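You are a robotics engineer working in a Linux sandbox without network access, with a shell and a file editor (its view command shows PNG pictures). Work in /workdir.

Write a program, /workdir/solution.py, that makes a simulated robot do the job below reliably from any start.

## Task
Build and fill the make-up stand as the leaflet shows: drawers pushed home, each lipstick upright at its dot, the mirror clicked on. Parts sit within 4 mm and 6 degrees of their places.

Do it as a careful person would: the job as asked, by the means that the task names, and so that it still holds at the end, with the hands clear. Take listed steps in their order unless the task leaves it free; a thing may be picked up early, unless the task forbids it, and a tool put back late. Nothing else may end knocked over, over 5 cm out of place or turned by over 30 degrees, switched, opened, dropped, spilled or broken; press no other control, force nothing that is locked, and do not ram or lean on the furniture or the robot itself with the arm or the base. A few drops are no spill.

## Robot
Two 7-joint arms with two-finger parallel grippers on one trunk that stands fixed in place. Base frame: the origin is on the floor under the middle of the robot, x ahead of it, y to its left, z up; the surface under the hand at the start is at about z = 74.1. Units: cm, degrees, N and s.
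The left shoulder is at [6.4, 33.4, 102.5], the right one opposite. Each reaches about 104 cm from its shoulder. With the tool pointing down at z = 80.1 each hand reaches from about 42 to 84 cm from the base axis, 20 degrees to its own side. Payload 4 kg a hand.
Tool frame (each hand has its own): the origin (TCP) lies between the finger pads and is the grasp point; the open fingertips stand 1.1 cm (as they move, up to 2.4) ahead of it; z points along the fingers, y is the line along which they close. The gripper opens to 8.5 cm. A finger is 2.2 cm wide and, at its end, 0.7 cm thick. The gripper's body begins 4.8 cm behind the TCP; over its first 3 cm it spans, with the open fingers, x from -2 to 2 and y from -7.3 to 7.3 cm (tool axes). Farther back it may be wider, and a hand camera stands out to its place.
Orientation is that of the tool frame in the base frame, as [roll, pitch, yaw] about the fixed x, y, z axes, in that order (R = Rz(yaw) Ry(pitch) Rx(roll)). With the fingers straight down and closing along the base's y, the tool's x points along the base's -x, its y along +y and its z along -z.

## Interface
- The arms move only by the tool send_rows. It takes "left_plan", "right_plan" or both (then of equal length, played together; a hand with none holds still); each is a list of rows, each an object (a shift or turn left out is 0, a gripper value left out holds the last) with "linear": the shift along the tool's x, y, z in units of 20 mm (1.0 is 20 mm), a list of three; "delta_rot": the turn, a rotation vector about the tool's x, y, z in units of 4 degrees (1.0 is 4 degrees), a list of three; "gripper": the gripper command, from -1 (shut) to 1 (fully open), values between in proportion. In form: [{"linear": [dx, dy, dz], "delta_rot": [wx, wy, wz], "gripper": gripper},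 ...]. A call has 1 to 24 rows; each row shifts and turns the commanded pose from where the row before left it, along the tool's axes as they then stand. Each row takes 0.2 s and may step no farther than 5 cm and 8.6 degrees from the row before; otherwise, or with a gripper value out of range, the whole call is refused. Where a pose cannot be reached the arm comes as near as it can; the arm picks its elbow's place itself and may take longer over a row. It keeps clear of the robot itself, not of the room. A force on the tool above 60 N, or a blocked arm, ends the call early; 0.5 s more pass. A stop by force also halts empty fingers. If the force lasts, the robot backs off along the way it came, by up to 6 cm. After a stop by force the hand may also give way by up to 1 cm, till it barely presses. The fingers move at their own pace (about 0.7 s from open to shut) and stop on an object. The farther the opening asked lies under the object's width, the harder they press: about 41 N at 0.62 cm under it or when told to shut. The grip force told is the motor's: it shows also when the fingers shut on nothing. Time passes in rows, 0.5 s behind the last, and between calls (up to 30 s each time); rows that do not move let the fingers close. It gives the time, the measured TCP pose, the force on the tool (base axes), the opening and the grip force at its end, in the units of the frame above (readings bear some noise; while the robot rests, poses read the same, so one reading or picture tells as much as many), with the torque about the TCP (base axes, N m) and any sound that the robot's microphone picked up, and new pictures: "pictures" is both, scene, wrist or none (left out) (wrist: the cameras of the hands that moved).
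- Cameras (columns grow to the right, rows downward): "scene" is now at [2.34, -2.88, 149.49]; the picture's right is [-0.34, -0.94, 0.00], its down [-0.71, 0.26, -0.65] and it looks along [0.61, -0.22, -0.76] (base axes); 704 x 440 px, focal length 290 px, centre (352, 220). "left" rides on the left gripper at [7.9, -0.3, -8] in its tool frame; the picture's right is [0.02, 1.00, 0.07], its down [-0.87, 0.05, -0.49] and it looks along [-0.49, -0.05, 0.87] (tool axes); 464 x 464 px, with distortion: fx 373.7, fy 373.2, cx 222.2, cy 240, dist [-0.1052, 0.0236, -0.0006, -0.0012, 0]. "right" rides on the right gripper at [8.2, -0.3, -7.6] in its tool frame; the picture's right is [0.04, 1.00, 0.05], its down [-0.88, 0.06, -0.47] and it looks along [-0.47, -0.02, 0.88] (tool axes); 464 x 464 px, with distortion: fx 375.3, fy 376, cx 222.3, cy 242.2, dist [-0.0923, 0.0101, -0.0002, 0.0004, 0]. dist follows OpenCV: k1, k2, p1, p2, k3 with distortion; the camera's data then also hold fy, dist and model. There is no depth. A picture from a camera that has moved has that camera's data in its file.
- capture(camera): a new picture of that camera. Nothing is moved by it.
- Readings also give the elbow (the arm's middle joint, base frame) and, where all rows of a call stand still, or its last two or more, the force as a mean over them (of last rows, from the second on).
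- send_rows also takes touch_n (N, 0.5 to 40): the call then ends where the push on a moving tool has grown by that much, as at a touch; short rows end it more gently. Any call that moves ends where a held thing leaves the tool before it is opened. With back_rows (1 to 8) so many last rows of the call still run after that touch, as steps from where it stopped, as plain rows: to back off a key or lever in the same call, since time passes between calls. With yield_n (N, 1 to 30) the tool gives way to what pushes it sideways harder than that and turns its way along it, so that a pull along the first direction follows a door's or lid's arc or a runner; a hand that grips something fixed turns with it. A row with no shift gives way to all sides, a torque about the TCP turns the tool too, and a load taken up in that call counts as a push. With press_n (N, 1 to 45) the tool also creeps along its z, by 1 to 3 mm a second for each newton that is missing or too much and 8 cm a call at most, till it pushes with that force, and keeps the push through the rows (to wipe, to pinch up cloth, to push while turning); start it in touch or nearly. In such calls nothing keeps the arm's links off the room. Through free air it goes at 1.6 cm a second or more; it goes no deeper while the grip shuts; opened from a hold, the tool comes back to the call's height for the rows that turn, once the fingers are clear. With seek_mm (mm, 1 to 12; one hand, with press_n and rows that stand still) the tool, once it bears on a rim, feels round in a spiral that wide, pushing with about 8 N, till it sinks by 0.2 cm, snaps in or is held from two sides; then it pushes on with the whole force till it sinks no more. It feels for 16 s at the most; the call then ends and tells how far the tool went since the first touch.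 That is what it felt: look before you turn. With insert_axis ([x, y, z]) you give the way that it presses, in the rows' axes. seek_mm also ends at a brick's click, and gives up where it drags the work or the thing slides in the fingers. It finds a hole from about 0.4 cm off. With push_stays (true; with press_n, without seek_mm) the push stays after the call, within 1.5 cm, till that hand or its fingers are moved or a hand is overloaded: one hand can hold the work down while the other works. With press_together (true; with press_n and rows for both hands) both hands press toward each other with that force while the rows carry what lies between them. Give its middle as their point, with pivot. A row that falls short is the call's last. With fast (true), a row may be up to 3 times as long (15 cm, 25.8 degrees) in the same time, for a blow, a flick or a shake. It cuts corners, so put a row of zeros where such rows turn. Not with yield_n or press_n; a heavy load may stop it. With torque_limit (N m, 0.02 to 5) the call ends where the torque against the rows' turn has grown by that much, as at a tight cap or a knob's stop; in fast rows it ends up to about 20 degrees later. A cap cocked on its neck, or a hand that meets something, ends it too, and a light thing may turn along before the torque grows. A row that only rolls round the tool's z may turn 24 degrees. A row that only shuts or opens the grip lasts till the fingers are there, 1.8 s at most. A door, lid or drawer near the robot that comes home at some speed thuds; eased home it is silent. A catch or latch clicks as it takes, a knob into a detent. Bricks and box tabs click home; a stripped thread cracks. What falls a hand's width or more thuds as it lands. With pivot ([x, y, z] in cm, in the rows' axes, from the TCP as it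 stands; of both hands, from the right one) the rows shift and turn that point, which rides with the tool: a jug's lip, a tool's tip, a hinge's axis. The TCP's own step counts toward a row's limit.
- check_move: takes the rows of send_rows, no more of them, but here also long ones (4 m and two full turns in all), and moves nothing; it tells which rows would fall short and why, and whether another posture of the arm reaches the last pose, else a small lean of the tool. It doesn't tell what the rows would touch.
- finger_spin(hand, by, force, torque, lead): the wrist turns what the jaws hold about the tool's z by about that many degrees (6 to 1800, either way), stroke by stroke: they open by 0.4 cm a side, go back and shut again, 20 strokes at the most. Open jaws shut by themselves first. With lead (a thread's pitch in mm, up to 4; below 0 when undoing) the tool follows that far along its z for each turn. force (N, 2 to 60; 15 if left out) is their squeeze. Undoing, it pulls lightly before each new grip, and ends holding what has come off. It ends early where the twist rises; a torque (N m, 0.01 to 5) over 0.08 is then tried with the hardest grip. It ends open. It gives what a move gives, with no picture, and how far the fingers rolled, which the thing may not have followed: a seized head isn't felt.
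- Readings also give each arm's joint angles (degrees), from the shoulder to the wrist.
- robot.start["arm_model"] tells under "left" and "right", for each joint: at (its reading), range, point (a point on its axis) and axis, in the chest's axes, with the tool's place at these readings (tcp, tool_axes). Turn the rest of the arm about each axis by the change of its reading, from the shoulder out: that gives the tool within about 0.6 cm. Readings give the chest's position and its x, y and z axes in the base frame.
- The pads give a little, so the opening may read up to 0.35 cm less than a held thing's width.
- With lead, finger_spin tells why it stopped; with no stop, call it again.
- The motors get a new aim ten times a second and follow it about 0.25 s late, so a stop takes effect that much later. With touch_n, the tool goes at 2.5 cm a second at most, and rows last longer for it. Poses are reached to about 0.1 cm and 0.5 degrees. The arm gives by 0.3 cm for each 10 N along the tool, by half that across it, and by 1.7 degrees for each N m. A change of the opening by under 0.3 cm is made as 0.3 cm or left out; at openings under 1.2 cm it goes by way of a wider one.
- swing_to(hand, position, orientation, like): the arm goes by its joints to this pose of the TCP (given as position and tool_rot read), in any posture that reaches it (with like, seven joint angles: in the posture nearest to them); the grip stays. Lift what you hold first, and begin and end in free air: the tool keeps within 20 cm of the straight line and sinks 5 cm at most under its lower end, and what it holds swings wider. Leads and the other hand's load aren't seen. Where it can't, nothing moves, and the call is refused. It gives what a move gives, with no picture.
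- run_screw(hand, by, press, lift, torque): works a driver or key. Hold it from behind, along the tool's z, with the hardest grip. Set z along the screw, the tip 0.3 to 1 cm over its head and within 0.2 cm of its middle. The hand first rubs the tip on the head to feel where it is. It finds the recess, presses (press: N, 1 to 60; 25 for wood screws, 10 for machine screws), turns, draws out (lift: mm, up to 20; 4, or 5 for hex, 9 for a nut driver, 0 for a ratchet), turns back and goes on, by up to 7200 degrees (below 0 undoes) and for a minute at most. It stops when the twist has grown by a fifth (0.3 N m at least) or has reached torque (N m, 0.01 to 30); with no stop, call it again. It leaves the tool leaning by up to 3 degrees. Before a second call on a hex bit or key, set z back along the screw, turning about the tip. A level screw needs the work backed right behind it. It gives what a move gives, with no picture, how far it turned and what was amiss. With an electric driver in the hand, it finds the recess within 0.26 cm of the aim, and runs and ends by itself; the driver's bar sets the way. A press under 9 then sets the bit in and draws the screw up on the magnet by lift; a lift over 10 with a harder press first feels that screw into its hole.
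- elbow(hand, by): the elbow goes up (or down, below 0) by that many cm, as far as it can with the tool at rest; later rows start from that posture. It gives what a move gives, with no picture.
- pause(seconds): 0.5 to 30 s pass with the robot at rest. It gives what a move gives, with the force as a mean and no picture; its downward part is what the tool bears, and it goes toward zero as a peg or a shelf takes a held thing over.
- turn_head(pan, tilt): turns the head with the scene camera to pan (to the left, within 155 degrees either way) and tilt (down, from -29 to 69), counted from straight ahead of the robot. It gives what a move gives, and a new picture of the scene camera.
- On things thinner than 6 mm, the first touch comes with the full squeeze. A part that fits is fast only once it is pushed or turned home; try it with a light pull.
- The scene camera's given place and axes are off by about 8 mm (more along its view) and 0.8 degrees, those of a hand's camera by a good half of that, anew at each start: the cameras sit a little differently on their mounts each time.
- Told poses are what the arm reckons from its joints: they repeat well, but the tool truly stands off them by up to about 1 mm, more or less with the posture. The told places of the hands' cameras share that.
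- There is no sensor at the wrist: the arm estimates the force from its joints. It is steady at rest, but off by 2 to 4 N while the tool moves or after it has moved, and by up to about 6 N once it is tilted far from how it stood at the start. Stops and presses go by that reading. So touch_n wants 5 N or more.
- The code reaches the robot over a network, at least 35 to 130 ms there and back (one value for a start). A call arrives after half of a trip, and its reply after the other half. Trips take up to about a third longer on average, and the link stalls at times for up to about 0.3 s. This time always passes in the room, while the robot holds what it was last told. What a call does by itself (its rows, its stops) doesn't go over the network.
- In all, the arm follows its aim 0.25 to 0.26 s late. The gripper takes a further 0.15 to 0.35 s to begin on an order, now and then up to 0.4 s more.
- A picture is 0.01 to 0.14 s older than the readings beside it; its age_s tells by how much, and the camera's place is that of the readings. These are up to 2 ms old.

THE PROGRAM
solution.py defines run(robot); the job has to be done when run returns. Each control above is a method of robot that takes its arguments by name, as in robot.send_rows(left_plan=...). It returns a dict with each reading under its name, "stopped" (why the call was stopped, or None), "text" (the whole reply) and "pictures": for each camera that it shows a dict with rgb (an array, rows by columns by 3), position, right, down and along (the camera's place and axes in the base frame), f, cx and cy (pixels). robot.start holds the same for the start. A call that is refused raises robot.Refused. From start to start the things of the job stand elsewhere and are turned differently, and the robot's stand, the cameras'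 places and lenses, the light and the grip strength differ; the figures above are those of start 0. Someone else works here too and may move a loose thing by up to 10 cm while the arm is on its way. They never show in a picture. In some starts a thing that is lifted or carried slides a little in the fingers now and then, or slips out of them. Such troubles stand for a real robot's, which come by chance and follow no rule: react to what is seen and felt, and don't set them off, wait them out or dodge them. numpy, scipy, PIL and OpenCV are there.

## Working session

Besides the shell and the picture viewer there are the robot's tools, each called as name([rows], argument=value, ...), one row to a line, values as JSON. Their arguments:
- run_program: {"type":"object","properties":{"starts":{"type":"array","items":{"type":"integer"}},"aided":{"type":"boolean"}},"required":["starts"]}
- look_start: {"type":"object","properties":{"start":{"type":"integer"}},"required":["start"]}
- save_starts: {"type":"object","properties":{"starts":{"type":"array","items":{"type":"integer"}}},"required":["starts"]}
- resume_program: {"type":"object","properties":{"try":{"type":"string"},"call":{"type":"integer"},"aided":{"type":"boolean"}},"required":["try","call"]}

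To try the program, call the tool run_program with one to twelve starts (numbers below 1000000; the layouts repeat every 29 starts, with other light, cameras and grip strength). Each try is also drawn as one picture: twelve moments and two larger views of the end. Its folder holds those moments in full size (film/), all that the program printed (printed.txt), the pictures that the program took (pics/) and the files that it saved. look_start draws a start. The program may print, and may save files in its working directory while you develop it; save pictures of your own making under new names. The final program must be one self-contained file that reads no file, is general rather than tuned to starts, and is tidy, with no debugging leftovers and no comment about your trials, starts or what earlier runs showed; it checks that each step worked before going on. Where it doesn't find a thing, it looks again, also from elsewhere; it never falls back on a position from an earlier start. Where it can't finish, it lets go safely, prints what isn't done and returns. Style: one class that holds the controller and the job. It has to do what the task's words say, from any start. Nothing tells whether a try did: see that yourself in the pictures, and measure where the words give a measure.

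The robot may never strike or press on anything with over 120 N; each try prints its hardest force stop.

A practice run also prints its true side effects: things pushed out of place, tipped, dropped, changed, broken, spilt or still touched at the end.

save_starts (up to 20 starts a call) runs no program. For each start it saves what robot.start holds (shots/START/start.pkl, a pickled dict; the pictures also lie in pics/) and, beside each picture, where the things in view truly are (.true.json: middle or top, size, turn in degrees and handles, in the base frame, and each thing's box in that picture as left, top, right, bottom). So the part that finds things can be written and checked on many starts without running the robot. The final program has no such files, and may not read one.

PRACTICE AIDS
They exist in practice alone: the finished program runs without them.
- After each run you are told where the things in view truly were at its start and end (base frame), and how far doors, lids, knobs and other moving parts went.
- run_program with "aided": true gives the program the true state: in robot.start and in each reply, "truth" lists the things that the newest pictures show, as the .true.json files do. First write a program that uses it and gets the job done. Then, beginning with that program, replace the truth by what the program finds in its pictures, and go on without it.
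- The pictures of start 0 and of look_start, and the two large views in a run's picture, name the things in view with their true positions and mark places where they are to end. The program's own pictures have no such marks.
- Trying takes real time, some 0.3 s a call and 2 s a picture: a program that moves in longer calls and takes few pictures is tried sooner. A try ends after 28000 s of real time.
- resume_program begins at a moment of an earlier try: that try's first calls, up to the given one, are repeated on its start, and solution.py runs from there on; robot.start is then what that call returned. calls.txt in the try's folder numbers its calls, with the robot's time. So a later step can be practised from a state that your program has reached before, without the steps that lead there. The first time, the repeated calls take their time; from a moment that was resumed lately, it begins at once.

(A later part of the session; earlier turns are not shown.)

```bash
cd /workdir && cat src/f_move.py src/g_see.py
```

```text
# ---------------------------------------------------------------- the controller and the job

ATTEMPTS = 5
WIDE_OPEN = 8.5
STAND_OFF = 7.  # from how far back the hand closes in on a part
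ON_TABLE = np.array([.4, .4, .05, .1, .1, 2.5])  # how far a pose may be off: three shifts and three turns
IN_STAND = np.array([.15, .15, .15, 2, 2, 2])
ARM_ERROR = np.array([.06, .06, .06, .1, .1, .1])
HANDOVER = 22.  # what passing a part from hand to hand costs, against strained joints and tight gaps
DRAWN_OUT, ON_LEDGE = 14.4, 13.2  # how far from home a drawer is clear of the base, and over it but clear of the deck
RELEASES = (3., 5.)  # how far from home a drawer may be let go
FOUND = .45  # edge support times colour match from which a thing counts as seen
GAZES = np.array([turn(Z, bearing) @ turn(X, -90 - dip) @ turn(Z, roll)  # ways for a camera to face
                  for bearing in range(0, 360, 20) for dip in (25, 40, 57, 75) for roll in range(0, 360, 30)])


class StandBuilder:
    def __init__(self, robot):
        self.robot, self.state = robot, robot.start
        self.aims = {hand: self.tool(hand) for hand in SIDES}
        self.mounts = {hand: Record(pose=pose(), told=inverse(self.tool(hand)) @ told_camera(robot.start['pictures'][hand]))
                       for hand in SIDES}
        self.parks = {hand: shift(44, 44 * side, 108) @ FINGERS_DOWN for hand, side in SIDES.items()}
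        self.kinds = all_kinds()
        self.scale, self.height = 1., 74.  # of the kit and of the table; both are measured in the survey
        self.things = []  # all that has been found
        self.stand = []  # the parts that sit in their places
        self.holders = np.zeros((0, 3))  # points on the dark rack, block and plate that the parts come in
        self.places = []
        self.pushes = []  # the poses of the shut fingers on a drawer's knob
        self.table = self.margins = None  # maps of the table top, and of how far each cell lies within its usable part
        self.awkward = []  # hands, each with a pose that it could not get to
        self.lost = []  # things that have to be found again
        self.heard, self.dots_read = '', False
        self.base = self.way = self.plan = None

    # ------------------------------------------------------------ moving

    def tool(self, hand):
        axes = Rotation.from_euler('xyz', self.state[hand + '_tool_rot'], degrees=True).as_matrix()
        return pose(self.state[hand + '_position'], axes)

    def opening(self, hand):
        return self.state[hand + '_opening']

    def held(self, hand):
        return [item for item in self.things if item.hand == hand]

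    def where(self, item):
        return self.tool(item.hand) @ item.pose if item.hand else item.pose

    def play(self, paths, opening=None, **options):
        """Leads hands through lists of poses; returns why they were stopped, or None."""
        count, plans = max(map(len, paths.values())), {}
        grip = {} if opening is None else {'gripper': float(np.clip(2 * opening / WIDE_OPEN - 1, -1, 1))}
        for hand, path in paths.items():
            path = [self.aims[hand]] + path + path[-1:] * (count - len(path))
            plans[hand + '_plan'], self.aims[hand] = rows_through(path, **grip), path[-1]
        for first in range(0, count, 24):
            self.state = self.robot.send_rows(**{key: rows[first:first + 24] for key, rows in plans.items()}, **options)
            self.heard += str(self.state.get('heard', ''))
            if self.state['stopped']:
                break
        log_play(self, paths, opening, options)  #D
        for hand in paths:
            distance, angle = apart(self.aims[hand], self.tool(hand))
            if self.state['stopped'] or 'press_n' in options or distance > .6 or angle > 2.5:
                self.aims[hand] = self.tool(hand)
        return self.state['stopped']

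    def move(self, hand, goal, step=2., **options):
        """A short straight move that ends at rest."""
        start = self.aims[hand]
        change = difference(start, goal)
        count = int(max(norm(change[:3]), norm(change[3:]) / 2) / step) + 1
        return self.play({hand: [nudged(start, change * (i + 1) / count) for i in range(count)] + [goal]}, **options)

    def set_opening(self, hand, opening):
        self.play({hand: [self.aims[hand]] * 2}, opening)

    def obstacles(self, without=()):
        """Points on all that stands on the table; a panel in the rack leans aside for a finger, so it counts as thinner."""
        clouds = [self.holders]
        for item in excluding(self.things, without):
            give = .25 * (item.name in ('upright', 'back panel')) * len(excluding([item], self.stand))
            clouds += [] if item.hand else [apply(item.pose, item.shape.skin - item.shape.normals * [give, give, 0])]
        return np.vstack(clouds)

    def hand_points(self, hand):
        """Points on a hand and on what it holds."""
        return np.vstack([apply(self.tool(hand), hand_shape(round(self.opening(hand), 1), True).skin)]
                         + [apply(self.where(item), item.shape.skin) for item in self.held(hand)])

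    def clearance(self, body, frames, points, enough):
        """The least distance of a shape, at any of the poses, from the points and from the table."""
        centres = np.array([apply(frame, body.centre) for frame in frames])
        reach = body.radius + enough
        points = points[((points > centres.min(0) - reach) & (points < centres.max(0) + reach)).all(1)]
        return min(min(gap_to(body, frame, points, enough), apply(frame, body.corners)[..., 2].min() - self.height)
                   for frame in frames)

    def room(self, hand, tool, points, enough=3.):
        """The clearance of a hand as it is now, with what it holds, at a tool pose."""
        load = [(hand_shape(round(self.opening(hand), 1)), tool)] + [(item.shape, tool @ item.pose) for item in self.held(hand)]
        return min(self.clearance(body, [frame], points, enough) for body, frame in load)

    def arm_gap(self, hand, tools):
        """How near an arm and its load come to the other arm and its load, at any of the tool poses."""
        def balls(side, poses):
            loads = [np.c_[apply(tool @ item.pose, spread_out(item.shape.corners.reshape(-1, 3), 10)), np.ones(10)]
                     for item in self.held(side) for tool in poses]
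            return np.vstack([arm_balls(side, poses)] + loads)

        return ball_gap(balls(hand, tools), balls(OTHER[hand], [self.tool(OTHER[hand])]))

    def strain(self, hand, tools, spare=2.):
        """A cost for each tool pose: for joints near their limits and for spinning the wrist; infinite out of reach."""
        margin = ease(hand, tools)
        spin = abs(posture(hand, tools)[:, 6] - self.state[hand + '_joint angles'][6])
        wrists = tools[:, :3, 3] - WRIST_TO_TCP * tools[:, :3, 2]
        costs = .02 * np.maximum(28 - margin, 0) ** 2 + .02 * spin
        costs += sum(40 * np.exp(-norm((tools - tool) * [2, 2, 2, .1], axis=(1, 2)) ** 2) for side, tool in self.awkward if side == hand)
        return np.where((margin > spare) & (wrists[:, 0] > 18), costs, np.inf)

    def plan_travel(self, hand, goal):
        """The lowest way to a pose that keeps clear of everything on the table."""
        start, points = self.aims[hand], self.obstacles()
        if self.held(OTHER[hand]):
            points = np.vstack([points, self.hand_points(OTHER[hand])])
        ends = [(end[:3, 3], self.room(hand, end, points)) for end in (start, goal)]
        best = np.inf, None
        for back, rise, lean in itertools.product((0, 9), (0, 3, 6, 10, 15, 21, 28), (0, 25)):
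            first, last = (drawn_in(hand, end @ shift(z=-back)) if back else end for end in (start, goal))
            level = max(first[2, 3], last[2, 3]) + rise
            stops = [shift(z=min(level, max(end[2, 3], self.height + 38)) - end[2, 3]) @ end for end in (first, last)]
            stops = [drawn_in(hand, pose(stop[:3, 3], (turn(Y, -lean) @ stop)[:3, :3])) for stop in stops]
            path = route(hand, [start, first, *stops, last, goal], self.state[hand + '_joint angles'][6])
            squeeze = max(min([2.5] + [free - .4 + .1 * norm(tool[:3, 3] - end) for end, free in ends])
                          - self.room(hand, tool, points)
                          for one, two in zip([start] + path, path) for tool in (nudged(one, difference(one, two) / 2), two))
            fault = 20 * max(squeeze, 0) + max(-ease(hand, path).min(), 0)
            if self.held(OTHER[hand]):
                fault += max(min(self.arm_gap(hand, [start, goal]), 0) - self.arm_gap(hand, path), 0)
            if fault < best[0]:
                best = fault, path
            if best[0] <= 2 + back:
                break
        log('travel fault', hand, best[0], 'ease', ease(hand, best[1]).min(), posture(hand, best[1])[ease(hand, best[1]).argmin()].round(), ease(hand, best[1]).argmin(), len(best[1]), start, goal) if best[0] else None  #D
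        if best[0] > 30 or ends[1][1] < .1:
            raise RuntimeError('there is no free way for the arm')
        return best[1]

    def can_follow(self, hand, path):
        """Whether an arm is bent the usual way and can follow a path from there."""
        joints = self.state[hand + '_joint angles']
        rows = rows_through([self.aims[hand]] + path[::-1 - len(path) // 24][::-1])
        return joints[1] > -15 and joints[5] > 0 and 'fall short' not in self.robot.check_move(**{hand + '_plan': rows})['text']

    def follow(self, hand, path):
        stopped = self.play({hand: path})
        if stopped:
            raise RuntimeError(stopped)

    def travel(self, hand, goal, later=()):
        """Moves through free air; the other arm makes way for this and for the poses that come later."""
        self.awkward.append((hand, goal))  # until the hand is there
        path = self.plan_travel(hand, goal)
        if not self.held(OTHER[hand]) and self.arm_gap(hand, path + list(later)) < 5:
            self.park(OTHER[hand])
        if not self.can_follow(hand, path):
            log('TANGLED', hand, np.array(self.state[hand + '_joint angles']), goal)  #D
            for side in (hand,) if self.held(OTHER[hand]) else (OTHER[hand], hand):
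                self.park(side)
            path = self.plan_travel(hand, goal)
            if not self.can_follow(hand, path):
                raise RuntimeError(f'the {hand} arm cannot get there')
        self.follow(hand, path)
        distance, angle = apart(self.tool(hand), goal)
        if distance > .8 or angle > 2.5:
            raise RuntimeError(f'the {hand} arm did not arrive')
        self.awkward.pop()
        if distance > .25:
            self.aims[hand] = self.tool(hand)
        if norm(shoulder(hand) + arm_links(hand, goal[None])[0] - self.state[hand + '_elbow']) > 11:
            self.state = self.robot.elbow(hand=hand, by=20)

    def park(self, hand):
        """Takes an arm out of the way and into its usual posture."""
        goal = self.parks[hand]
        if apart(self.tool(hand), goal)[0] > 2:
            self.follow(hand, self.plan_travel(hand, goal))
        usual = posture(hand, [goal])[0]
        for _ in range(15):
            if abs(usual - self.state[hand + '_joint angles']).max() > 60:
                log('SWING', hand, np.array(self.state[hand + '_joint angles']))  #D
                with contextlib.suppress(self.robot.Refused):
                    self.state = self.robot.swing_to(hand=hand, position=goal[:3, 3].tolist(), orientation=[180, 0, 0],
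                                                     like=usual.tolist())
                    self.aims[hand] = self.tool(hand)

    # ------------------------------------------------------------ looking

    def picture(self, hand):
        shot, mount = self.robot.capture(camera=hand)['pictures'][hand], self.mounts[hand]
        tools = {hand: told_camera(shot) @ inverse(mount.told), OTHER[hand]: self.tool(OTHER[hand])}
        return make_view(hand, shot, mount, tools, [thing('hand', hand_shape(self.opening(side)), pose(), side) for side in tools])

    def viewpoint(self, hand, points, distance, dislike):
        """The best tool pose from which to see the points, and its cost; dislike rates the lines of sight."""
        target, camera = points.mean(0), self.mounts[hand].told @ self.mounts[hand].pose
        obstacles, other = self.obstacles(), OTHER[hand]
        blockers = [(item.shape, self.where(item), -.1) for item in self.things]
        blockers.append((hand_shape(round(self.opening(other), 1)), self.tool(other), .3))
        tools = np.vstack([pose(target) @ GAZES @ shift(z=-distance - more) @ turn(X, -7) @ inverse(camera) for more in (0, 7, 16)])
        towards = apply(inverse(self.aims[hand] @ camera @ turn(X, 7)), target)
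        if angle_between(towards, Z) < 14 and norm(towards) > distance - 5:
            tools = np.vstack([tools, self.aims[hand][None]])
        eyes = (tools @ camera)[:, :3, 3]
        costs = self.strain(hand, tools, 10) + dislike(unit(target - eyes)) + .5 * abs(norm(target - eyes, axis=1) - distance)
        costs += 4 * (norm(tools[:, :3, 3] - self.aims[hand][:3, 3], axis=1) > .1)
        best = np.inf, None
        for index in np.argsort(costs):
            if costs[index] >= best[0]:
                break
            if self.arm_gap(hand, [tools[index]]) > 6:
                cost = costs[index] + 25 * (1 - unhidden(eyes[index], points, blockers).mean())
                if cost < best[0] and self.clearance(hand_shape(WIDE_OPEN), [tools[index]], obstacles, 4) > 3.9:
                    best = cost, tools[index]
        return best

    def look_at(self, points, distance, dislike, hands=SIDES):
        """A picture of the points by the free hand that sees them best, as a list of one view or none."""
        for _ in range(4):
            options = [(*self.viewpoint(hand, points, distance, dislike), hand) for hand in hands if not self.held(hand)]
            cost, tool, hand = min(options, key=lambda option: option[0])
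            log('look_at', hand, cost)  #D
            if tool is None:
                break
            with contextlib.suppress(RuntimeError):
                if sum(apart(tool, self.aims[hand])) > .1:
                    self.travel(hand, tool)
                if self.opening(hand) < 8:
                    self.set_opening(hand, WIDE_OPEN)
                return [self.picture(hand)]
        return []

    def look_round(self, place, distance, count, hands=SIDES):
        """Pictures of a place from several sides."""
        views = []

        def dislike(rays):
            return 20 * abs(rays[:, 2] + .85) + sum(30 * np.maximum(rays @ view.told[:3, 2] - .5, 0) for view in views)

        for _ in range(count):
            views += self.look_at(np.array([place]), distance, dislike, hands)
        return views

    def sweep(self, skew=0):
        """Pictures of the whole table from above, by both hands at once."""
        columns = [((8, 0), (-52, -4)), ((28, 10), (-34, -3)), ((44, 20), (-12, 0))]
        views = []
        for x, lean, row in ((66, 36, columns), (51, 17, columns[::-1])):
            for column in row:
                goals = {hand: shift(x, y, self.height + 38) @ turn(X, roll) @ turn(Z, -skew * SIDES[hand])
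                         @ turn(Y, -lean) @ FINGERS_DOWN for hand, (y, roll) in zip(SIDES, column)}
                views += self.look_from(goals, WIDE_OPEN)
        return views

    def look_from(self, goals, opening):
        """Takes the free hands, high above the table, to their goals, and a picture with each."""
        paths, goals = {}, {hand: goal for hand, goal in goals.items() if not self.held(hand)}
        for hand, goal in goals.items():
            above = drawn_in(hand, shift(z=goal[2, 3] - self.aims[hand][2, 3]) @ self.aims[hand])
            paths[hand] = route(hand, [self.aims[hand], above, goal], self.state[hand + '_joint angles'][6])
        self.play(paths, opening)
        return [self.picture(hand) for hand in goals]

    # ------------------------------------------------------------ finding

    def resize(self, factor):
        self.scale *= factor
        for name, kind in self.kinds.items():
            rescale(kind.shape, 1 if name == 'leaflet' else factor)

    def spread(self, item, spread):
        """The spread of a thing's pose, without the turn that a round thing doesn't show."""
        return np.array(spread, float) * [1, 1, 1, 1, 1, self.kinds[item.name].symmetry != ROUND]

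    def overlaps(self, item, others):
        points = apply(item.pose, item.shape.skin - .15 * item.shape.normals)
        return any((distance_to(other.shape, apply(inverse(self.where(other)), points)) < -.1).mean() > .08 for other in others
                   if norm(self.where(other)[:3, 3] - item.pose[:3, 3]) < item.shape.radius + other.shape.radius)

    def likeliest(self, name, views, others, stances, near=None, height_doubt=.15, tilt_doubt=.5):
        """The best match in the views for a kind of thing that is none of the others, with its score."""
        kind, area = self.kinds[name], self.table
        if near is not None:
            area = area * (norm(GRID_ORIGIN + CELL * np.stack(np.indices(GRID_CELLS), -1) - near[:2], axis=2) < 18)
        layer = layer_maker(views, others, self.height, self.table)

        def offers(stance, sunk):
            period = 360 / kind.symmetry if stance[2, 2] > .99 else 360
            for score, frame in proposals(marks_of(kind.shape, stance, sunk), period, layer, area if area.any() else self.table):
                item = thing(name, kind.shape, shift(z=self.height) @ frame @ stance)
                item.sunk = sunk
                yield score, item

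        best = -1., None
        ranked = heapq.merge(*itertools.starmap(offers, stances), key=lambda offer: -offer[0])
        for rank, (_, item) in enumerate(itertools.islice(ranked, 20)):
            upward = abs(item.pose[2, :3])
            shifts = (.25 + .05 * (kind.shape.high - kind.shape.low)) * (1 - upward) + height_doubt * upward
            spread = self.spread(item, np.r_[shifts, tilt_doubt * (1 - upward) + 3 * upward])
            if tilt_doubt > 2:
                fit(item, views, spread, others)
            elif kind.shape.radius < 5.5:
                adjust(sightings(views, [item], others), [(item, spread * [1, 1, 1, 1, 1, 4], item.pose)], (3, 2))
            result = fit(item, views, spread, others, wide=kind.shape.radius >= 5.5)
            score = result.support * result.amount / (result.amount + 8) * colour_match(item, views, others)
            if score > best[0] and not self.overlaps(item, others):
                best = score, item
            if best[0] > FOUND + .1 and rank >= (6 if kind.symmetry == 1 else 1):
                break
        log('likeliest', name, best[0], rank, best[1] and best[1].pose[:3, 3])  #D
        return best

    def find(self, name, views, near=None, stances=None, enough=FOUND, **options):
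        """Finds a thing that isn't known yet. Where the views don't show it, more are taken and added to them."""
        kind = self.kinds[name]
        for attempt in range(6):
            score, item = self.likeliest(name, views, self.things, stances or [(kind.stance, kind.sunk)],
                                         near if attempt < 3 else None, **options)
            if score > enough - .01 * attempt:
                self.things.append(item)
                return item
            place = near if near is not None and attempt == 0 else item and apply(item.pose, item.shape.centre)
            if attempt in (2, 4) or place is None:
                for hand in SIDES:
                    self.park(hand)
                views += self.sweep(30 * (3 - attempt))
            else:
                views += self.look_round(place, 22 + kind.shape.radius, 2)
        raise LookupError(f'the {name} is nowhere to be seen')

    def calibrate_on_fingers(self, hand, views):
        """Finds how a camera sits on its hand from where it shows the fingers."""
        mount, trials = self.mounts[hand], []
        for offset in (-.7, 0, .7):
            mount.pose = shift(y=offset)
            search(finger_sightings(views), mount, [.4, .3, .5, .1, .1, .4],
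                   lambda seen: -leverage(seen, camera_of(seen.view, seen.subject)))
            fingers = finger_sightings(views)
            adjust(fingers, [(mount, np.full(6, .5), pose())])
            trials.append((support(fingers)[0], mount.pose))
        mount.pose = max(trials, key=lambda trial: trial[0])[1]

    def calibrate(self, views, parts):
        """Fits the cameras' mounts, the kit's scale and the table's height to parts that stand on the table."""
        def scale_and_height(seen):
            outward = ((seen.world - seen.subject.pose[:3, 3]) * seen.gain).sum(1)
            return np.c_[.03 * outward, seen.gain[:, 2]] * (seen.subject.hand is None)

        for tolerance in (5, 4, 3, 2, 1.5, 1, .8, .8):
            for part in parts:
                part.pose = levelled(part.pose, self.height)
            free = [(mount, np.full(6, .5), pose()) for mount in self.mounts.values()]
            free += [(view.error, .6 * ARM_ERROR, pose()) for view in views]
            free += [(part, np.array([1, 1, 0, 0, 0, 5.]), part.pose) for part in parts]
            step, _ = adjust(sightings(views, parts, self.things) + finger_sightings(views[:6]), free, (tolerance,),
                             scale_and_height, 2)
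            self.resize(1 + .03 * step[-2])
            self.height += step[-1]
        log('calibrated', self.scale * 26.4, self.height, *[difference(pose(), m.pose) for m in self.mounts.values()], support(sightings(views, parts, self.things))[0], support(finger_sightings(views[:6]))[0])  #D

    def survey(self):
        """Calibrates the hand cameras and finds all parts and what stands in their way."""
        views = self.look_from({hand: shift(58, y, self.height + 38) @ turn(Y, -30) @ FINGERS_DOWN
                                for hand, y in zip(SIDES, (16, -30))}, 2.5) + self.sweep()
        for hand, mount in self.mounts.items():
            own = [view for view in views if view.name == hand]
            self.calibrate_on_fingers(hand, own[:2])
            mount.table = table_colour(own, self.height)
        self.resize(.96 / self.scale)
        self.things = []
        self.table = table_area(views, self.height)
        large = ('base', 'deck', 'drawer', 'drawer')
        self.height = np.median([self.find(name, views, enough=.3, height_doubt=.8).pose[2, 3] for name in large])
        self.calibrate(views, self.things)
        self.things = []
        self.base, *_ = parts = [self.find(name, views) for name in large]
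        self.find('leaflet', views)
        for hand, side in SIDES.items():
            self.parks[hand][1, 3] = side * max(44, side * self.base.pose[1, 3] + 42)
        for hand in SIDES:
            self.park(OTHER[hand])
            views += self.look_round(self.base.pose[:3, 3], 34, 3, [hand])
        self.calibrate(views, parts)
        rack = self.find('upright', views).pose[:3, 3] + 4 * Z
        for name in ('back panel', 'upright', 'upright'):
            self.find(name, views, rack)
        for shade in SHADES:
            self.find(shade + ' lipstick', views)
        brushes = [self.find(name, views) for name in CUPS for _ in CUPS[name]]
        self.find('post', views, np.mean([part.pose[:3, 3] for part in brushes], axis=0) + 5 * Z)
        self.find('mirror', views)
        layer = layer_maker(views, self.things, self.height, self.table)
        dark = cv2.morphologyEx(np.uint8(np.maximum(layer('dark', .4), layer('dark', 2.6)) > .55), cv2.MORPH_OPEN, np.ones((4, 4)))
        cells = GRID_ORIGIN + 2 * CELL * np.argwhere(dark[::2, ::2])
        cells = cells[KDTree([item.pose[:2, 3] for item in self.things if self.kinds[item.name].stance[2, 3]]).query(cells)[0] < 6]
        self.holders = np.vstack([np.c_[cells, np.full(len(cells), self.height + z)] for z in (.9, 2.6)])
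        points = self.obstacles()
        feet = np.int32(cells_of(points[points[:, 2] < self.height + 2])).T[:, ::-1].copy()
        outside = CELL * cv2.distanceTransform(cv2.fillConvexPoly(0 * dark + 1, cv2.convexHull(feet), 0), cv2.DIST_L2, 3)
        bare = cv2.morphologyEx(np.uint8(layer('table', 0) > .42), cv2.MORPH_CLOSE, np.ones((3, 3)))
        self.margins = CELL * cv2.distanceTransform((outside < 1.5) | bare & (outside < 11), cv2.DIST_L2, 3)
        self.table = (outside < 3) | self.table & (outside < 25)
        log_survey(self, views)  #D
```

```bash
cd /workdir && cat src/h_hold.py src/i_plan.py src/j_put.py
```

```text
    # ------------------------------------------------------------ measuring

    def measure(self, views, items, spreads, riders=()):
        """Fits things to close views, as the first view's arm reckons, and returns the support of each.
        The riders are fixed to the last thing, and help to place it if it is the base."""
        carrier = items[-1]
        seats = [inverse(carrier.pose) @ rider.pose for rider in riders]

        def edges_of(item):
            for rider, seat in zip(riders, seats):
                rider.pose = carrier.pose @ seat
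            helpers = sightings(views, riders if item is self.base else (), self.things)
            return sightings(views, [item], self.things) + [riding(seen, item) for seen in helpers]

        free = [(item, self.spread(item, spread), item.pose) for item, spread in zip(items, spreads)]
        for item, spread, _ in free:
            search(edges_of(item), item, spread, lambda seen: leverage(seen, placed(seen.subject, seen.view)))
        errors = [(view.error, ARM_ERROR, pose()) for view in views[1:]]
        for tolerances in ((3, 2, 1.5), (1.2, 1, .8, .8)):
            adjust(sum(map(edges_of, items), []), free + errors, tolerances)
        shares = [support(edges_of(item))[0] for item in items]
        log('measure', *[w for (i, _, p), s in zip(free, shares) for w in (i.name, s, difference(p, i.pose))], *[difference(pose(), v.error.pose) for v in views[1:]])  #D
        log_fit(self, items[0].name.split()[0], views, items)  #D
        return shares

    def landmark(self):
        """The part by which the whole stand is placed: the deck once it is on, else the base."""
        return [part for part in self.stand if part.name in ('base', 'deck')][-1]

    def measure_at_stand(self, views, items, spreads):
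        landmark, before = self.landmark(), [part.pose for part in self.stand]
        riders = excluding(self.stand, items + [landmark])
        *shares, share = self.measure(views, items + [landmark], spreads + [ON_TABLE / [2, 2, 1, 1, 1, 3]], riders)
        if share < .4:
            for part, frame in zip(self.stand, before):
                part.pose = frame
            raise RuntimeError('the stand is not where it was')
        return shares

    def both_views(self, hand, part, up_to=(99, 99, 99)):
        """A picture of a part, up to these limits, by the hand that works on it, and one from the side by the other hand."""
        tool = self.tool(hand)
        points = apply(self.where(part), spread_out(part.shape.skin[(part.shape.skin < up_to).all(1)], 60))
        own_ray = unit(points.mean(0) - (tool @ self.mounts[hand].told)[:3, 3])

        def dislike(rays):
            return 14 * (1 - abs(rays @ tool[:3, 1])) + 20 * (rays @ own_ray) ** 2

        views = [self.picture(hand)] + self.look_at(points, 20 + part.shape.radius, dislike, [OTHER[hand]])
        if not self.held(hand) and support(sightings(views, [part], self.things))[1] < 4 * part.shape.radius:
            log('SECOND LOOK', support(sightings(views, [part], self.things))[1])  #D
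            views += self.look_at(points, 20 + part.shape.radius, lambda rays: 0, [hand])
        return views

    # ------------------------------------------------------------ planning grips

    def size_grips(self):
        """Gives each grip its tool pose in the part's frame, and keeps those in which only the pads touch the part."""
        for kind in self.kinds.values():
            sized = []
            for grip in kind.grips:
                width = grip.width * self.scale
                frame = pose(grip.point * self.scale) @ grip.axes @ shift(z=grip.reach - fingertip(width))
                points = apply(inverse(frame), kind.shape.skin)
                beyond = (abs(points[:, 1]) > width / 2 + .06) | (points[:, 2] < -4.2)
                if gap_to(hand_shape(round(width, 1)), pose(), points[beyond], 1) > .25:
                    sized.append(Record(**{**vars(grip), 'width': width, 'frame': frame}))
            kind.grips = sized
        for grip in PUSHES:
            frame = pose(grip.point * self.scale) @ grip.axes @ shift(z=1 - fingertip(0))
            for _ in range(6):
                frame = shift(y=gap_to(hand_shape(0.), frame, self.kinds['drawer'].shape.skin, 9)) @ frame
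            self.pushes.append(Record(frame=frame, cost=grip.cost + .002 * grip.lean ** 2))

    def hold_costs(self, hand, tools):
        tilts = np.degrees(np.arccos(np.clip(-tools[:, 2, 2], -1, 1)))
        near = (tilts < 72) & (norm(tools[:, :3, 3] - WRIST_TO_TCP * tools[:, :3, 2] - shoulder(hand), axis=1) < UPPER_ARM + FOREARM)
        costs = np.full(len(tools), np.inf)
        if near.any():
            costs[near] = self.strain(hand, tools[near]) + .002 * tilts[near] ** 2
        return costs

    def holds(self, part, hand, places, grip):
        """The ways for a hand to reach a part with one grip at any of the places, the cheapest first."""
        turns = self.kinds[part.name].turns
        poses = (np.array(places)[:, None] @ turns).reshape(-1, 4, 4)
        costs = self.hold_costs(hand, poses @ grip.frame) + grip.cost / 2
        return [Record(hand=hand, grip=grip, pose=poses[i], place=i // len(turns), turned=turns[i % len(turns)], cost=costs[i])
                for i in np.argsort(costs) if costs[i] < np.inf]

    def fit_hand(self, part, frame, grip, points, rises=(0, 2.5, 5)):
        """What it costs to have the hand on a part at a pose, and the opening to come and go with."""
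        tool = frame @ grip.frame
        shut = self.clearance(hand_shape(round(grip.width, 1)), [shift(z=rise) @ tool for rise in rises], points, 1.5)
        best = -1., None
        for play in (1.2, .7, .35, .17) if shut > .08 else ():
            opening = round(min(grip.width + 2 * play, WIDE_OPEN), 1)
            body, way_in = hand_shape(opening), [tool @ shift(z=-back) for back in (0, 1.5, 3.5, STAND_OFF)]
            around = self.clearance(body, way_in, points, 1.5)
            own = self.clearance(body, way_in, apply(frame, part.shape.skin), play)
            best = max(best, (min(around, shut, 1.3 * own), opening))
            if around > play:
                break
        return (2.5 / best[0] - 1.6 if best[0] > .08 else np.inf), best[1]

    def best_hold(self, part, holds, points, limit=np.inf, extra=lambda hold: 0.):
        """The cheapest of the holds for which there is room, if it costs less than the limit."""
        best = None
        for hold in holds:
            if hold.cost >= limit:
                break
            hold.cost += extra(hold)
            if hold.cost < limit:
                squeeze, hold.opening = self.fit_hand(part, hold.pose, hold.grip, points)
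                hold.cost += squeeze
            if hold.cost < limit:
                best, limit = hold, hold.cost
        return best

    def plan_carry(self, part, places, extra=lambda hold: 0., limit=np.inf):
        """The best way for one hand to take a part to one of the places, or None; extra adds to the cost of the last hold."""
        points, best = self.obstacles([part]), None
        pairs = [(self.holds(part, hand, [part.pose], grip), self.holds(part, hand, places, grip))
                 for hand in SIDES for grip in self.kinds[part.name].grips]
        for takes, puts in sorted(filter(all, pairs), key=lambda pair: pair[0][0].cost + pair[1][0].cost):
            take = self.best_hold(part, takes, points, limit - puts[0].cost)
            put = take and self.best_hold(part, puts, points, limit - take.cost, extra)
            if put:
                limit = take.cost + put.cost
                best = Record(part=part, take=take, put=put, meeting=None, cost=limit, failures=0)
        log_plan(best, part)  #D
        return best

    def plan_handover(self, part, places, extra=lambda hold: 0., limit=np.inf):
        """The best way to take a part with one hand and put it in one of the places with the other, or None."""
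        kind, points, best = self.kinds[part.name], self.obstacles([part]), None
        takes, puts = ([hold for hand in SIDES for grip in kind.grips
                        for hold in [self.best_hold(part, self.holds(part, hand, poses, grip), points, limit - HANDOVER, more)]
                        if hold] for poses, more in (([part.pose], lambda hold: 0.), (places, extra)))
        pairs = [(take, put) for take in takes for put in puts if take.hand != put.hand]
        for take, put in sorted(pairs, key=lambda pair: pair[0].cost + pair[1].cost):
            cost = take.cost + put.cost + HANDOVER
            for turned in kind.turns[::max(kind.symmetry // 4, 1)] if cost + 6 < limit else ():
                meeting = self.plan_meeting(part, take, put, turned, points)
                if meeting and cost + meeting.cost < limit:
                    limit = cost + meeting.cost
                    best = Record(part=part, take=take, put=put, meeting=meeting, cost=limit, failures=0)
        log_plan(best, part)  #D
        return best

    def plan_meeting(self, part, take, put, turned, points):
        """Where in the air two hands can both hold a part, as the hold of the second; None if they are in each other's way."""
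        frames = {take.hand: take.grip.frame, put.hand: turned @ put.grip.frame}
        left, right = (apply(frames[hand], [(0, 0, 1), (0, 0, -6), (0, 0, -16)]) for hand in SIDES)
        if (norm(left - right, axis=1) < [2.4, 5.5, 11.5]).any():
            return None
        giver = np.vstack([apply(frames[take.hand], hand_shape(round(take.grip.width + play, 1), True).skin) for play in (0, 1.2)])
        opening = round(min(put.grip.width + 1.4, WIDE_OPEN), 1)
        gap = min(gap_to(hand_shape(opening), frames[put.hand] @ shift(z=-back), giver, 2.5) for back in (0, 3, STAND_OFF))
        if gap < .8:
            return None
        level = aligning(left[2] - right[2], Y)
        ahead = apply(level, (left + right)[0] - (left + right)[2])
        level = turn(Y, heading([-ahead[2], ahead[0]])) @ level @ pose(-(left + right)[0] / 2)
        choices = np.array(list(itertools.product((56, 48, 64), (0, -14, 14), (20, 28, 36), (0, -25, 25), (0, -25, -50), (0, -30, 30))))
        poses = np.array([shift(x, y, self.height + z) @ turn(Z, yaw) @ turn(Y, pitch) @ turn(X, roll)
                          for x, y, z, roll, pitch, yaw in choices]) @ level
        costs = sum(self.strain(hand, poses @ frames[hand], 12) for hand in SIDES) + abs(choices - choices[0]) @ [0, .1, .3, .03, .03, .03]
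        for index in np.argsort(costs)[:np.isfinite(costs).sum()]:
            bodies = [(part.shape, poses[index])] + [(hand_shape(WIDE_OPEN), poses[index] @ frames[hand]) for hand in SIDES]
            if all(self.clearance(body, [frame], points, 4) > 3.9 for body, frame in bodies):
                return Record(hand=put.hand, grip=put.grip, offered=poses[index], turned=turned, opening=opening,
                              cost=costs[index] / 2 + 8 / gap - 3.2)
        return None

    # ------------------------------------------------------------ taking and putting

    def approach(self, part, hold):
        """Brings a hand before a part and takes a close look; tells whether the part lies about as the hold supposes."""
        hand, before, trials = hold.hand, part.pose, []
        goal, upward = self.where(part) @ hold.turned @ hold.grip.frame, abs(self.where(part)[2, :3])
        self.set_opening(hand, hold.opening)
        self.travel(hand, goal @ shift(z=-STAND_OFF), [goal, shift(z=8) @ goal])
        spread = np.r_[.25, .25, .25, 2, 2, 2] if part.hand else np.r_[.2 - .16 * upward, .3 + 2 * upward]
        views, slim = [self.picture(hand)], part.name == 'post' and not part.hand and upward[2] > .9
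        for angle in range(-45, 45, 9) if slim else (0,):  # from afar, the post doesn't show how it is turned
            part.pose = before @ turn(Z, angle)
            trials.append((self.measure(views, [part], [spread])[0], part.pose))
        share, part.pose = max(trials, key=lambda trial: trial[0])
        if share < .42:
            part.pose = before
            raise RuntimeError(f'the {part.name} is not where it was')
        distance, angle = apart(before, part.pose)
        return distance < .8 and angle < 8

    def grasp(self, part, hold):
        """Closes a hand on the part that it has approached."""
        hand, frame = hold.hand, hold.grip.frame
        part.pose = part.pose @ hold.turned
        goal = self.where(part) @ frame
        lead = self.steer(hand, goal @ shift(z=-4.2), 2 * Z, (hold.opening - hold.grip.width) / 7)
        if self.move(hand, goal @ lead, touch_n=9) and apart(self.tool(hand), goal)[0] > .5:
            self.move(hand, goal @ shift(z=-STAND_OFF))
            raise RuntimeError(f'the fingers met something on their way to the {part.name}')
        self.set_opening(hand, 0)
        if abs(self.opening(hand) + .1 - hold.grip.width) > .35 or self.opening(hand) < .06:
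            self.let_go(hand, hold.opening)
            raise RuntimeError(f'the fingers did not close on the {part.name}')
        sliding = difference(frame, inverse(self.where(part)) @ self.tool(hand)) * [1, 0, 1, 0, 1, 0]
        part.pose, part.hand, part.grip = inverse(nudged(frame, sliding)), hand, hold.grip

    def fetch(self, plan):
        """Gets a part into the hand that is to put it down."""
        part, hand = plan.part, plan.take.hand
        if not part.hand:
            self.grasp(part, plan.take)
            self.move(hand, shift(z=part.sunk + 3) @ self.aims[hand], step=.8)
            part.sunk = 0.
            self.check_held(part)
        if part.hand != plan.put.hand:
            self.travel(hand, plan.meeting.offered @ inverse(part.pose))
            self.measure(self.both_views(hand, part), [part], [self.in_hand_spread(part)])
            self.approach(part, plan.meeting)
            self.grasp(part, plan.meeting)
            self.let_go(hand, plan.take.grip.width + 1.2)
            self.park(hand)
            self.check_held(part)

    def check_held(self, part):
        if self.opening(part.hand) < .06:
            raise RuntimeError(f'the {part.name} has slipped out of the fingers')

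    def let_go(self, hand, opening):
        self.set_opening(hand, opening)
        for part in self.held(hand):
            part.pose, part.hand = self.where(part), None
        self.move(hand, self.aims[hand] @ shift(z=-STAND_OFF), step=1.2)

    def steer(self, hand, goal, tip, tolerance=.05):
        """Moves to a pose and takes out the arm's lag until a point on the tool is in place; returns the aim's lead."""
        lead = pose()
        for _ in range(4):
            self.move(hand, goal @ lead, step=.7)
            miss = difference(self.tool(hand), goal)
            if norm((apply(goal, tip) - apply(self.tool(hand), tip)) * [1, 1, .5]) < tolerance and norm(miss[3:]) < 7 * tolerance:
                break
            lead = nudged(lead, .7 * miss)
        return lead

    def lower(self, part, end, depth, force=14):
        """Lowers a held part into a seat of that depth; returns how far it stops short."""
        hand, goal = part.hand, end @ inverse(part.pose)
        lead = self.steer(hand, shift(z=depth + .3) @ goal, part.pose[:3, 3])
        self.move(hand, shift(z=-.06) @ goal @ lead, step=.22, touch_n=force)
        return self.where(part)[2, 3] - end[2, 3]

    def in_hand_spread(self, part, doubt=1):
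        """How far a part may have slid and turned between the pads."""
        closing = part.grip.closing
        return np.r_[.06 + .35 * doubt * (1 - closing), .6 + 3 * doubt * closing]

    def sight(self, part, doubt):
        """Measures a held part against the stand, and the mirror also against its post; tells whether it was made out."""
        self.check_held(part)
        items, spreads, before = [part], [self.in_hand_spread(part, doubt)], part.pose
        if part.name == 'mirror':
            items, spreads = items + [part.place.host.part], spreads + [[.08, .08, .05, 1, 1, 1.5]]
        seen = self.measure_at_stand(self.both_views(part.hand, part, (99, 99, 3.5)), items, spreads)[0] > .45
        part.pose = part.pose if seen else before
        return seen

    def insert(self, part, put):
        """Lowers a held part into its seat in the stand."""
        hand, depth = part.hand, self.kinds[part.name].depth * self.scale
        goal = seat_of(part.place) @ put.turned @ inverse(part.pose)
        hover = pose((depth + 1.8) * Z + .9 * (part.name == 'back panel') * self.base.pose[:3, 1])
        self.travel(hand, hover @ goal, [goal, goal @ shift(z=-STAND_OFF)])
        for doubt in (1, 2, 3, 2):
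            if self.sight(part, doubt):
                end = seat_of(part.place) @ put.turned
                if self.lower(part, end, depth) > .3:
                    self.play({hand: [self.aims[hand]] * 2}, press_n=12, seek_mm=4, insert_axis=(-goal[2, :3]).tolist())
                self.check_held(part)
                short = self.where(part)[2, 3] - end[2, 3]
                log('short', part.name, short)  #D
                if short < .3:
                    return
                self.move(hand, shift(z=depth + 1.8 - short) @ self.aims[hand], step=.8)
                self.aims[hand] = self.tool(hand)
        raise RuntimeError(f'the {part.name} does not go in')

    def clicked(self):
        return 'snap' in self.heard or 'click' in self.heard

    def click_on(self, mirror):
        """Presses the held mirror down on its pin, harder and harder, until it is heard to click."""
        hand, start = mirror.hand, self.aims[mirror.hand]
        for _ in range(8):
            if self.clicked() or self.move(hand, shift(z=-.3) @ self.aims[hand], step=.15) or self.state[hand + '_wrist_force'][2] > 40:
                break
        log('press', difference(seat_of(mirror.place), self.where(mirror)), self.state[hand + '_wrist_force'], self.heard)  #D
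        self.move(hand, shift(z=self.tool(hand)[2, 3] - start[2, 3] + 3 * (not self.clicked())) @ start, step=.4)
        if not self.clicked():
            raise RuntimeError('the mirror does not click')

    def slide_in(self, drawer, put):
        """Rests the rear of a held drawer on the base and leads it into its bay, as far as the hand has room."""
        hand, last = drawer.hand, RELEASES[put.place]

        def tool_at(out, rise):
            return seat_of(drawer.place) @ shift(0, -out * self.scale, rise) @ inverse(drawer.pose)

        self.travel(hand, tool_at(DRAWN_OUT, .7), [tool_at(last, 0)])
        for doubt in (1, 2, 3, 2):
            if not self.sight(drawer, doubt):
                continue
            self.move(hand, tool_at(ON_LEDGE, .6), step=.5, touch_n=7)
            lead = self.steer(hand, tool_at(ON_LEDGE, .06), apply(drawer.pose, drawer.shape.high[1] * Y), .08)
            self.move(hand, tool_at(last, .1) @ lead, step=.5, touch_n=7)
            self.check_held(drawer)
            log('slid', difference(seat_of(drawer.place), self.where(drawer)))  #D
            if apart(self.tool(hand), tool_at(last, .1))[0] < 1:
                return
            self.move(hand, tool_at(ON_LEDGE, .1) @ lead, step=.5, touch_n=12)
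            self.move(hand, tool_at(DRAWN_OUT, .7), step=.5, touch_n=12)
        raise RuntimeError('the drawer does not go in')

    def plan_push(self, drawer):
        """The hand and the pose of its shut fingers, in the drawer's frame, with which to push on the knob."""
        points, options = self.obstacles([drawer]), []
        ends = np.array([seat_of(drawer.place), drawer.pose @ shift(y=-1.5), drawer.pose @ shift(0, -1.5, 4)])
        for push in self.pushes:
            free = self.clearance(hand_shape(0.), ends @ push.frame, points, 1.5)
            options += [(2 * self.strain(hand, ends @ push.frame).max() + push.cost + 2.5 / free, hand, push.frame)
                        for hand in SIDES if free > .25]
        cost, hand, frame = min(options, key=lambda option: option[0], default=(np.inf, None, None))
        if cost == np.inf:
            raise RuntimeError('no hand reaches the knob')
        return hand, frame

    def push_home(self, drawer):
        """Pushes on a drawer's knob with shut fingers until the drawer meets the back panel."""
        hand, frame = self.plan_push(drawer)
        self.set_opening(hand, 0)
        self.travel(hand, drawer.pose @ shift(0, -1.5, 4) @ frame, [seat_of(drawer.place) @ frame])
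        self.look_over(drawer, hand)
        self.move(hand, drawer.pose @ shift(y=-1.2) @ frame, touch_n=9)
        self.move(hand, seat_of(drawer.place) @ shift(y=.12) @ frame, step=.35, touch_n=7)
        drawer.pose = seat_of(drawer.place) @ shift(y=min(difference(seat_of(drawer.place), self.tool(hand) @ inverse(frame))[1], 0))
        self.move(hand, drawer.pose @ shift(y=-1.5) @ frame, step=.7)
        self.move(hand, shift(z=6) @ self.aims[hand])
        self.look_over(drawer, hand)
        if not self.seated(drawer):
            raise RuntimeError('the drawer is not home')

    def look_over(self, part, hand):
        """Measures a part that has been let go in the stand."""
        views = self.both_views(hand, part, (99, -5 if part.name == 'drawer' else 99, 99))
        if self.measure_at_stand(views, [part], [IN_STAND])[0] < .4:
            raise RuntimeError(f'the {part.name} is not in its place')
        log('PLACED', part.name, self.misplacement(part))  #D

    def misplacement(self, part):
        """The step from where a part's middle belongs to where it is."""
        seat, middle = seat_of(part.place), pose(part.shape.centre)
        nearest = min(part.pose @ self.kinds[part.name].turns, key=lambda frame: apart(frame, seat)[1])
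        return self.spread(part, difference(seat @ middle, nearest @ middle))

    def seated(self, part):
        step = self.misplacement(part)
        return norm(np.r_[step[:2], max(step[2], 0)]) < .36 and step[2] > -.6 and norm(step[3:]) < 5
```

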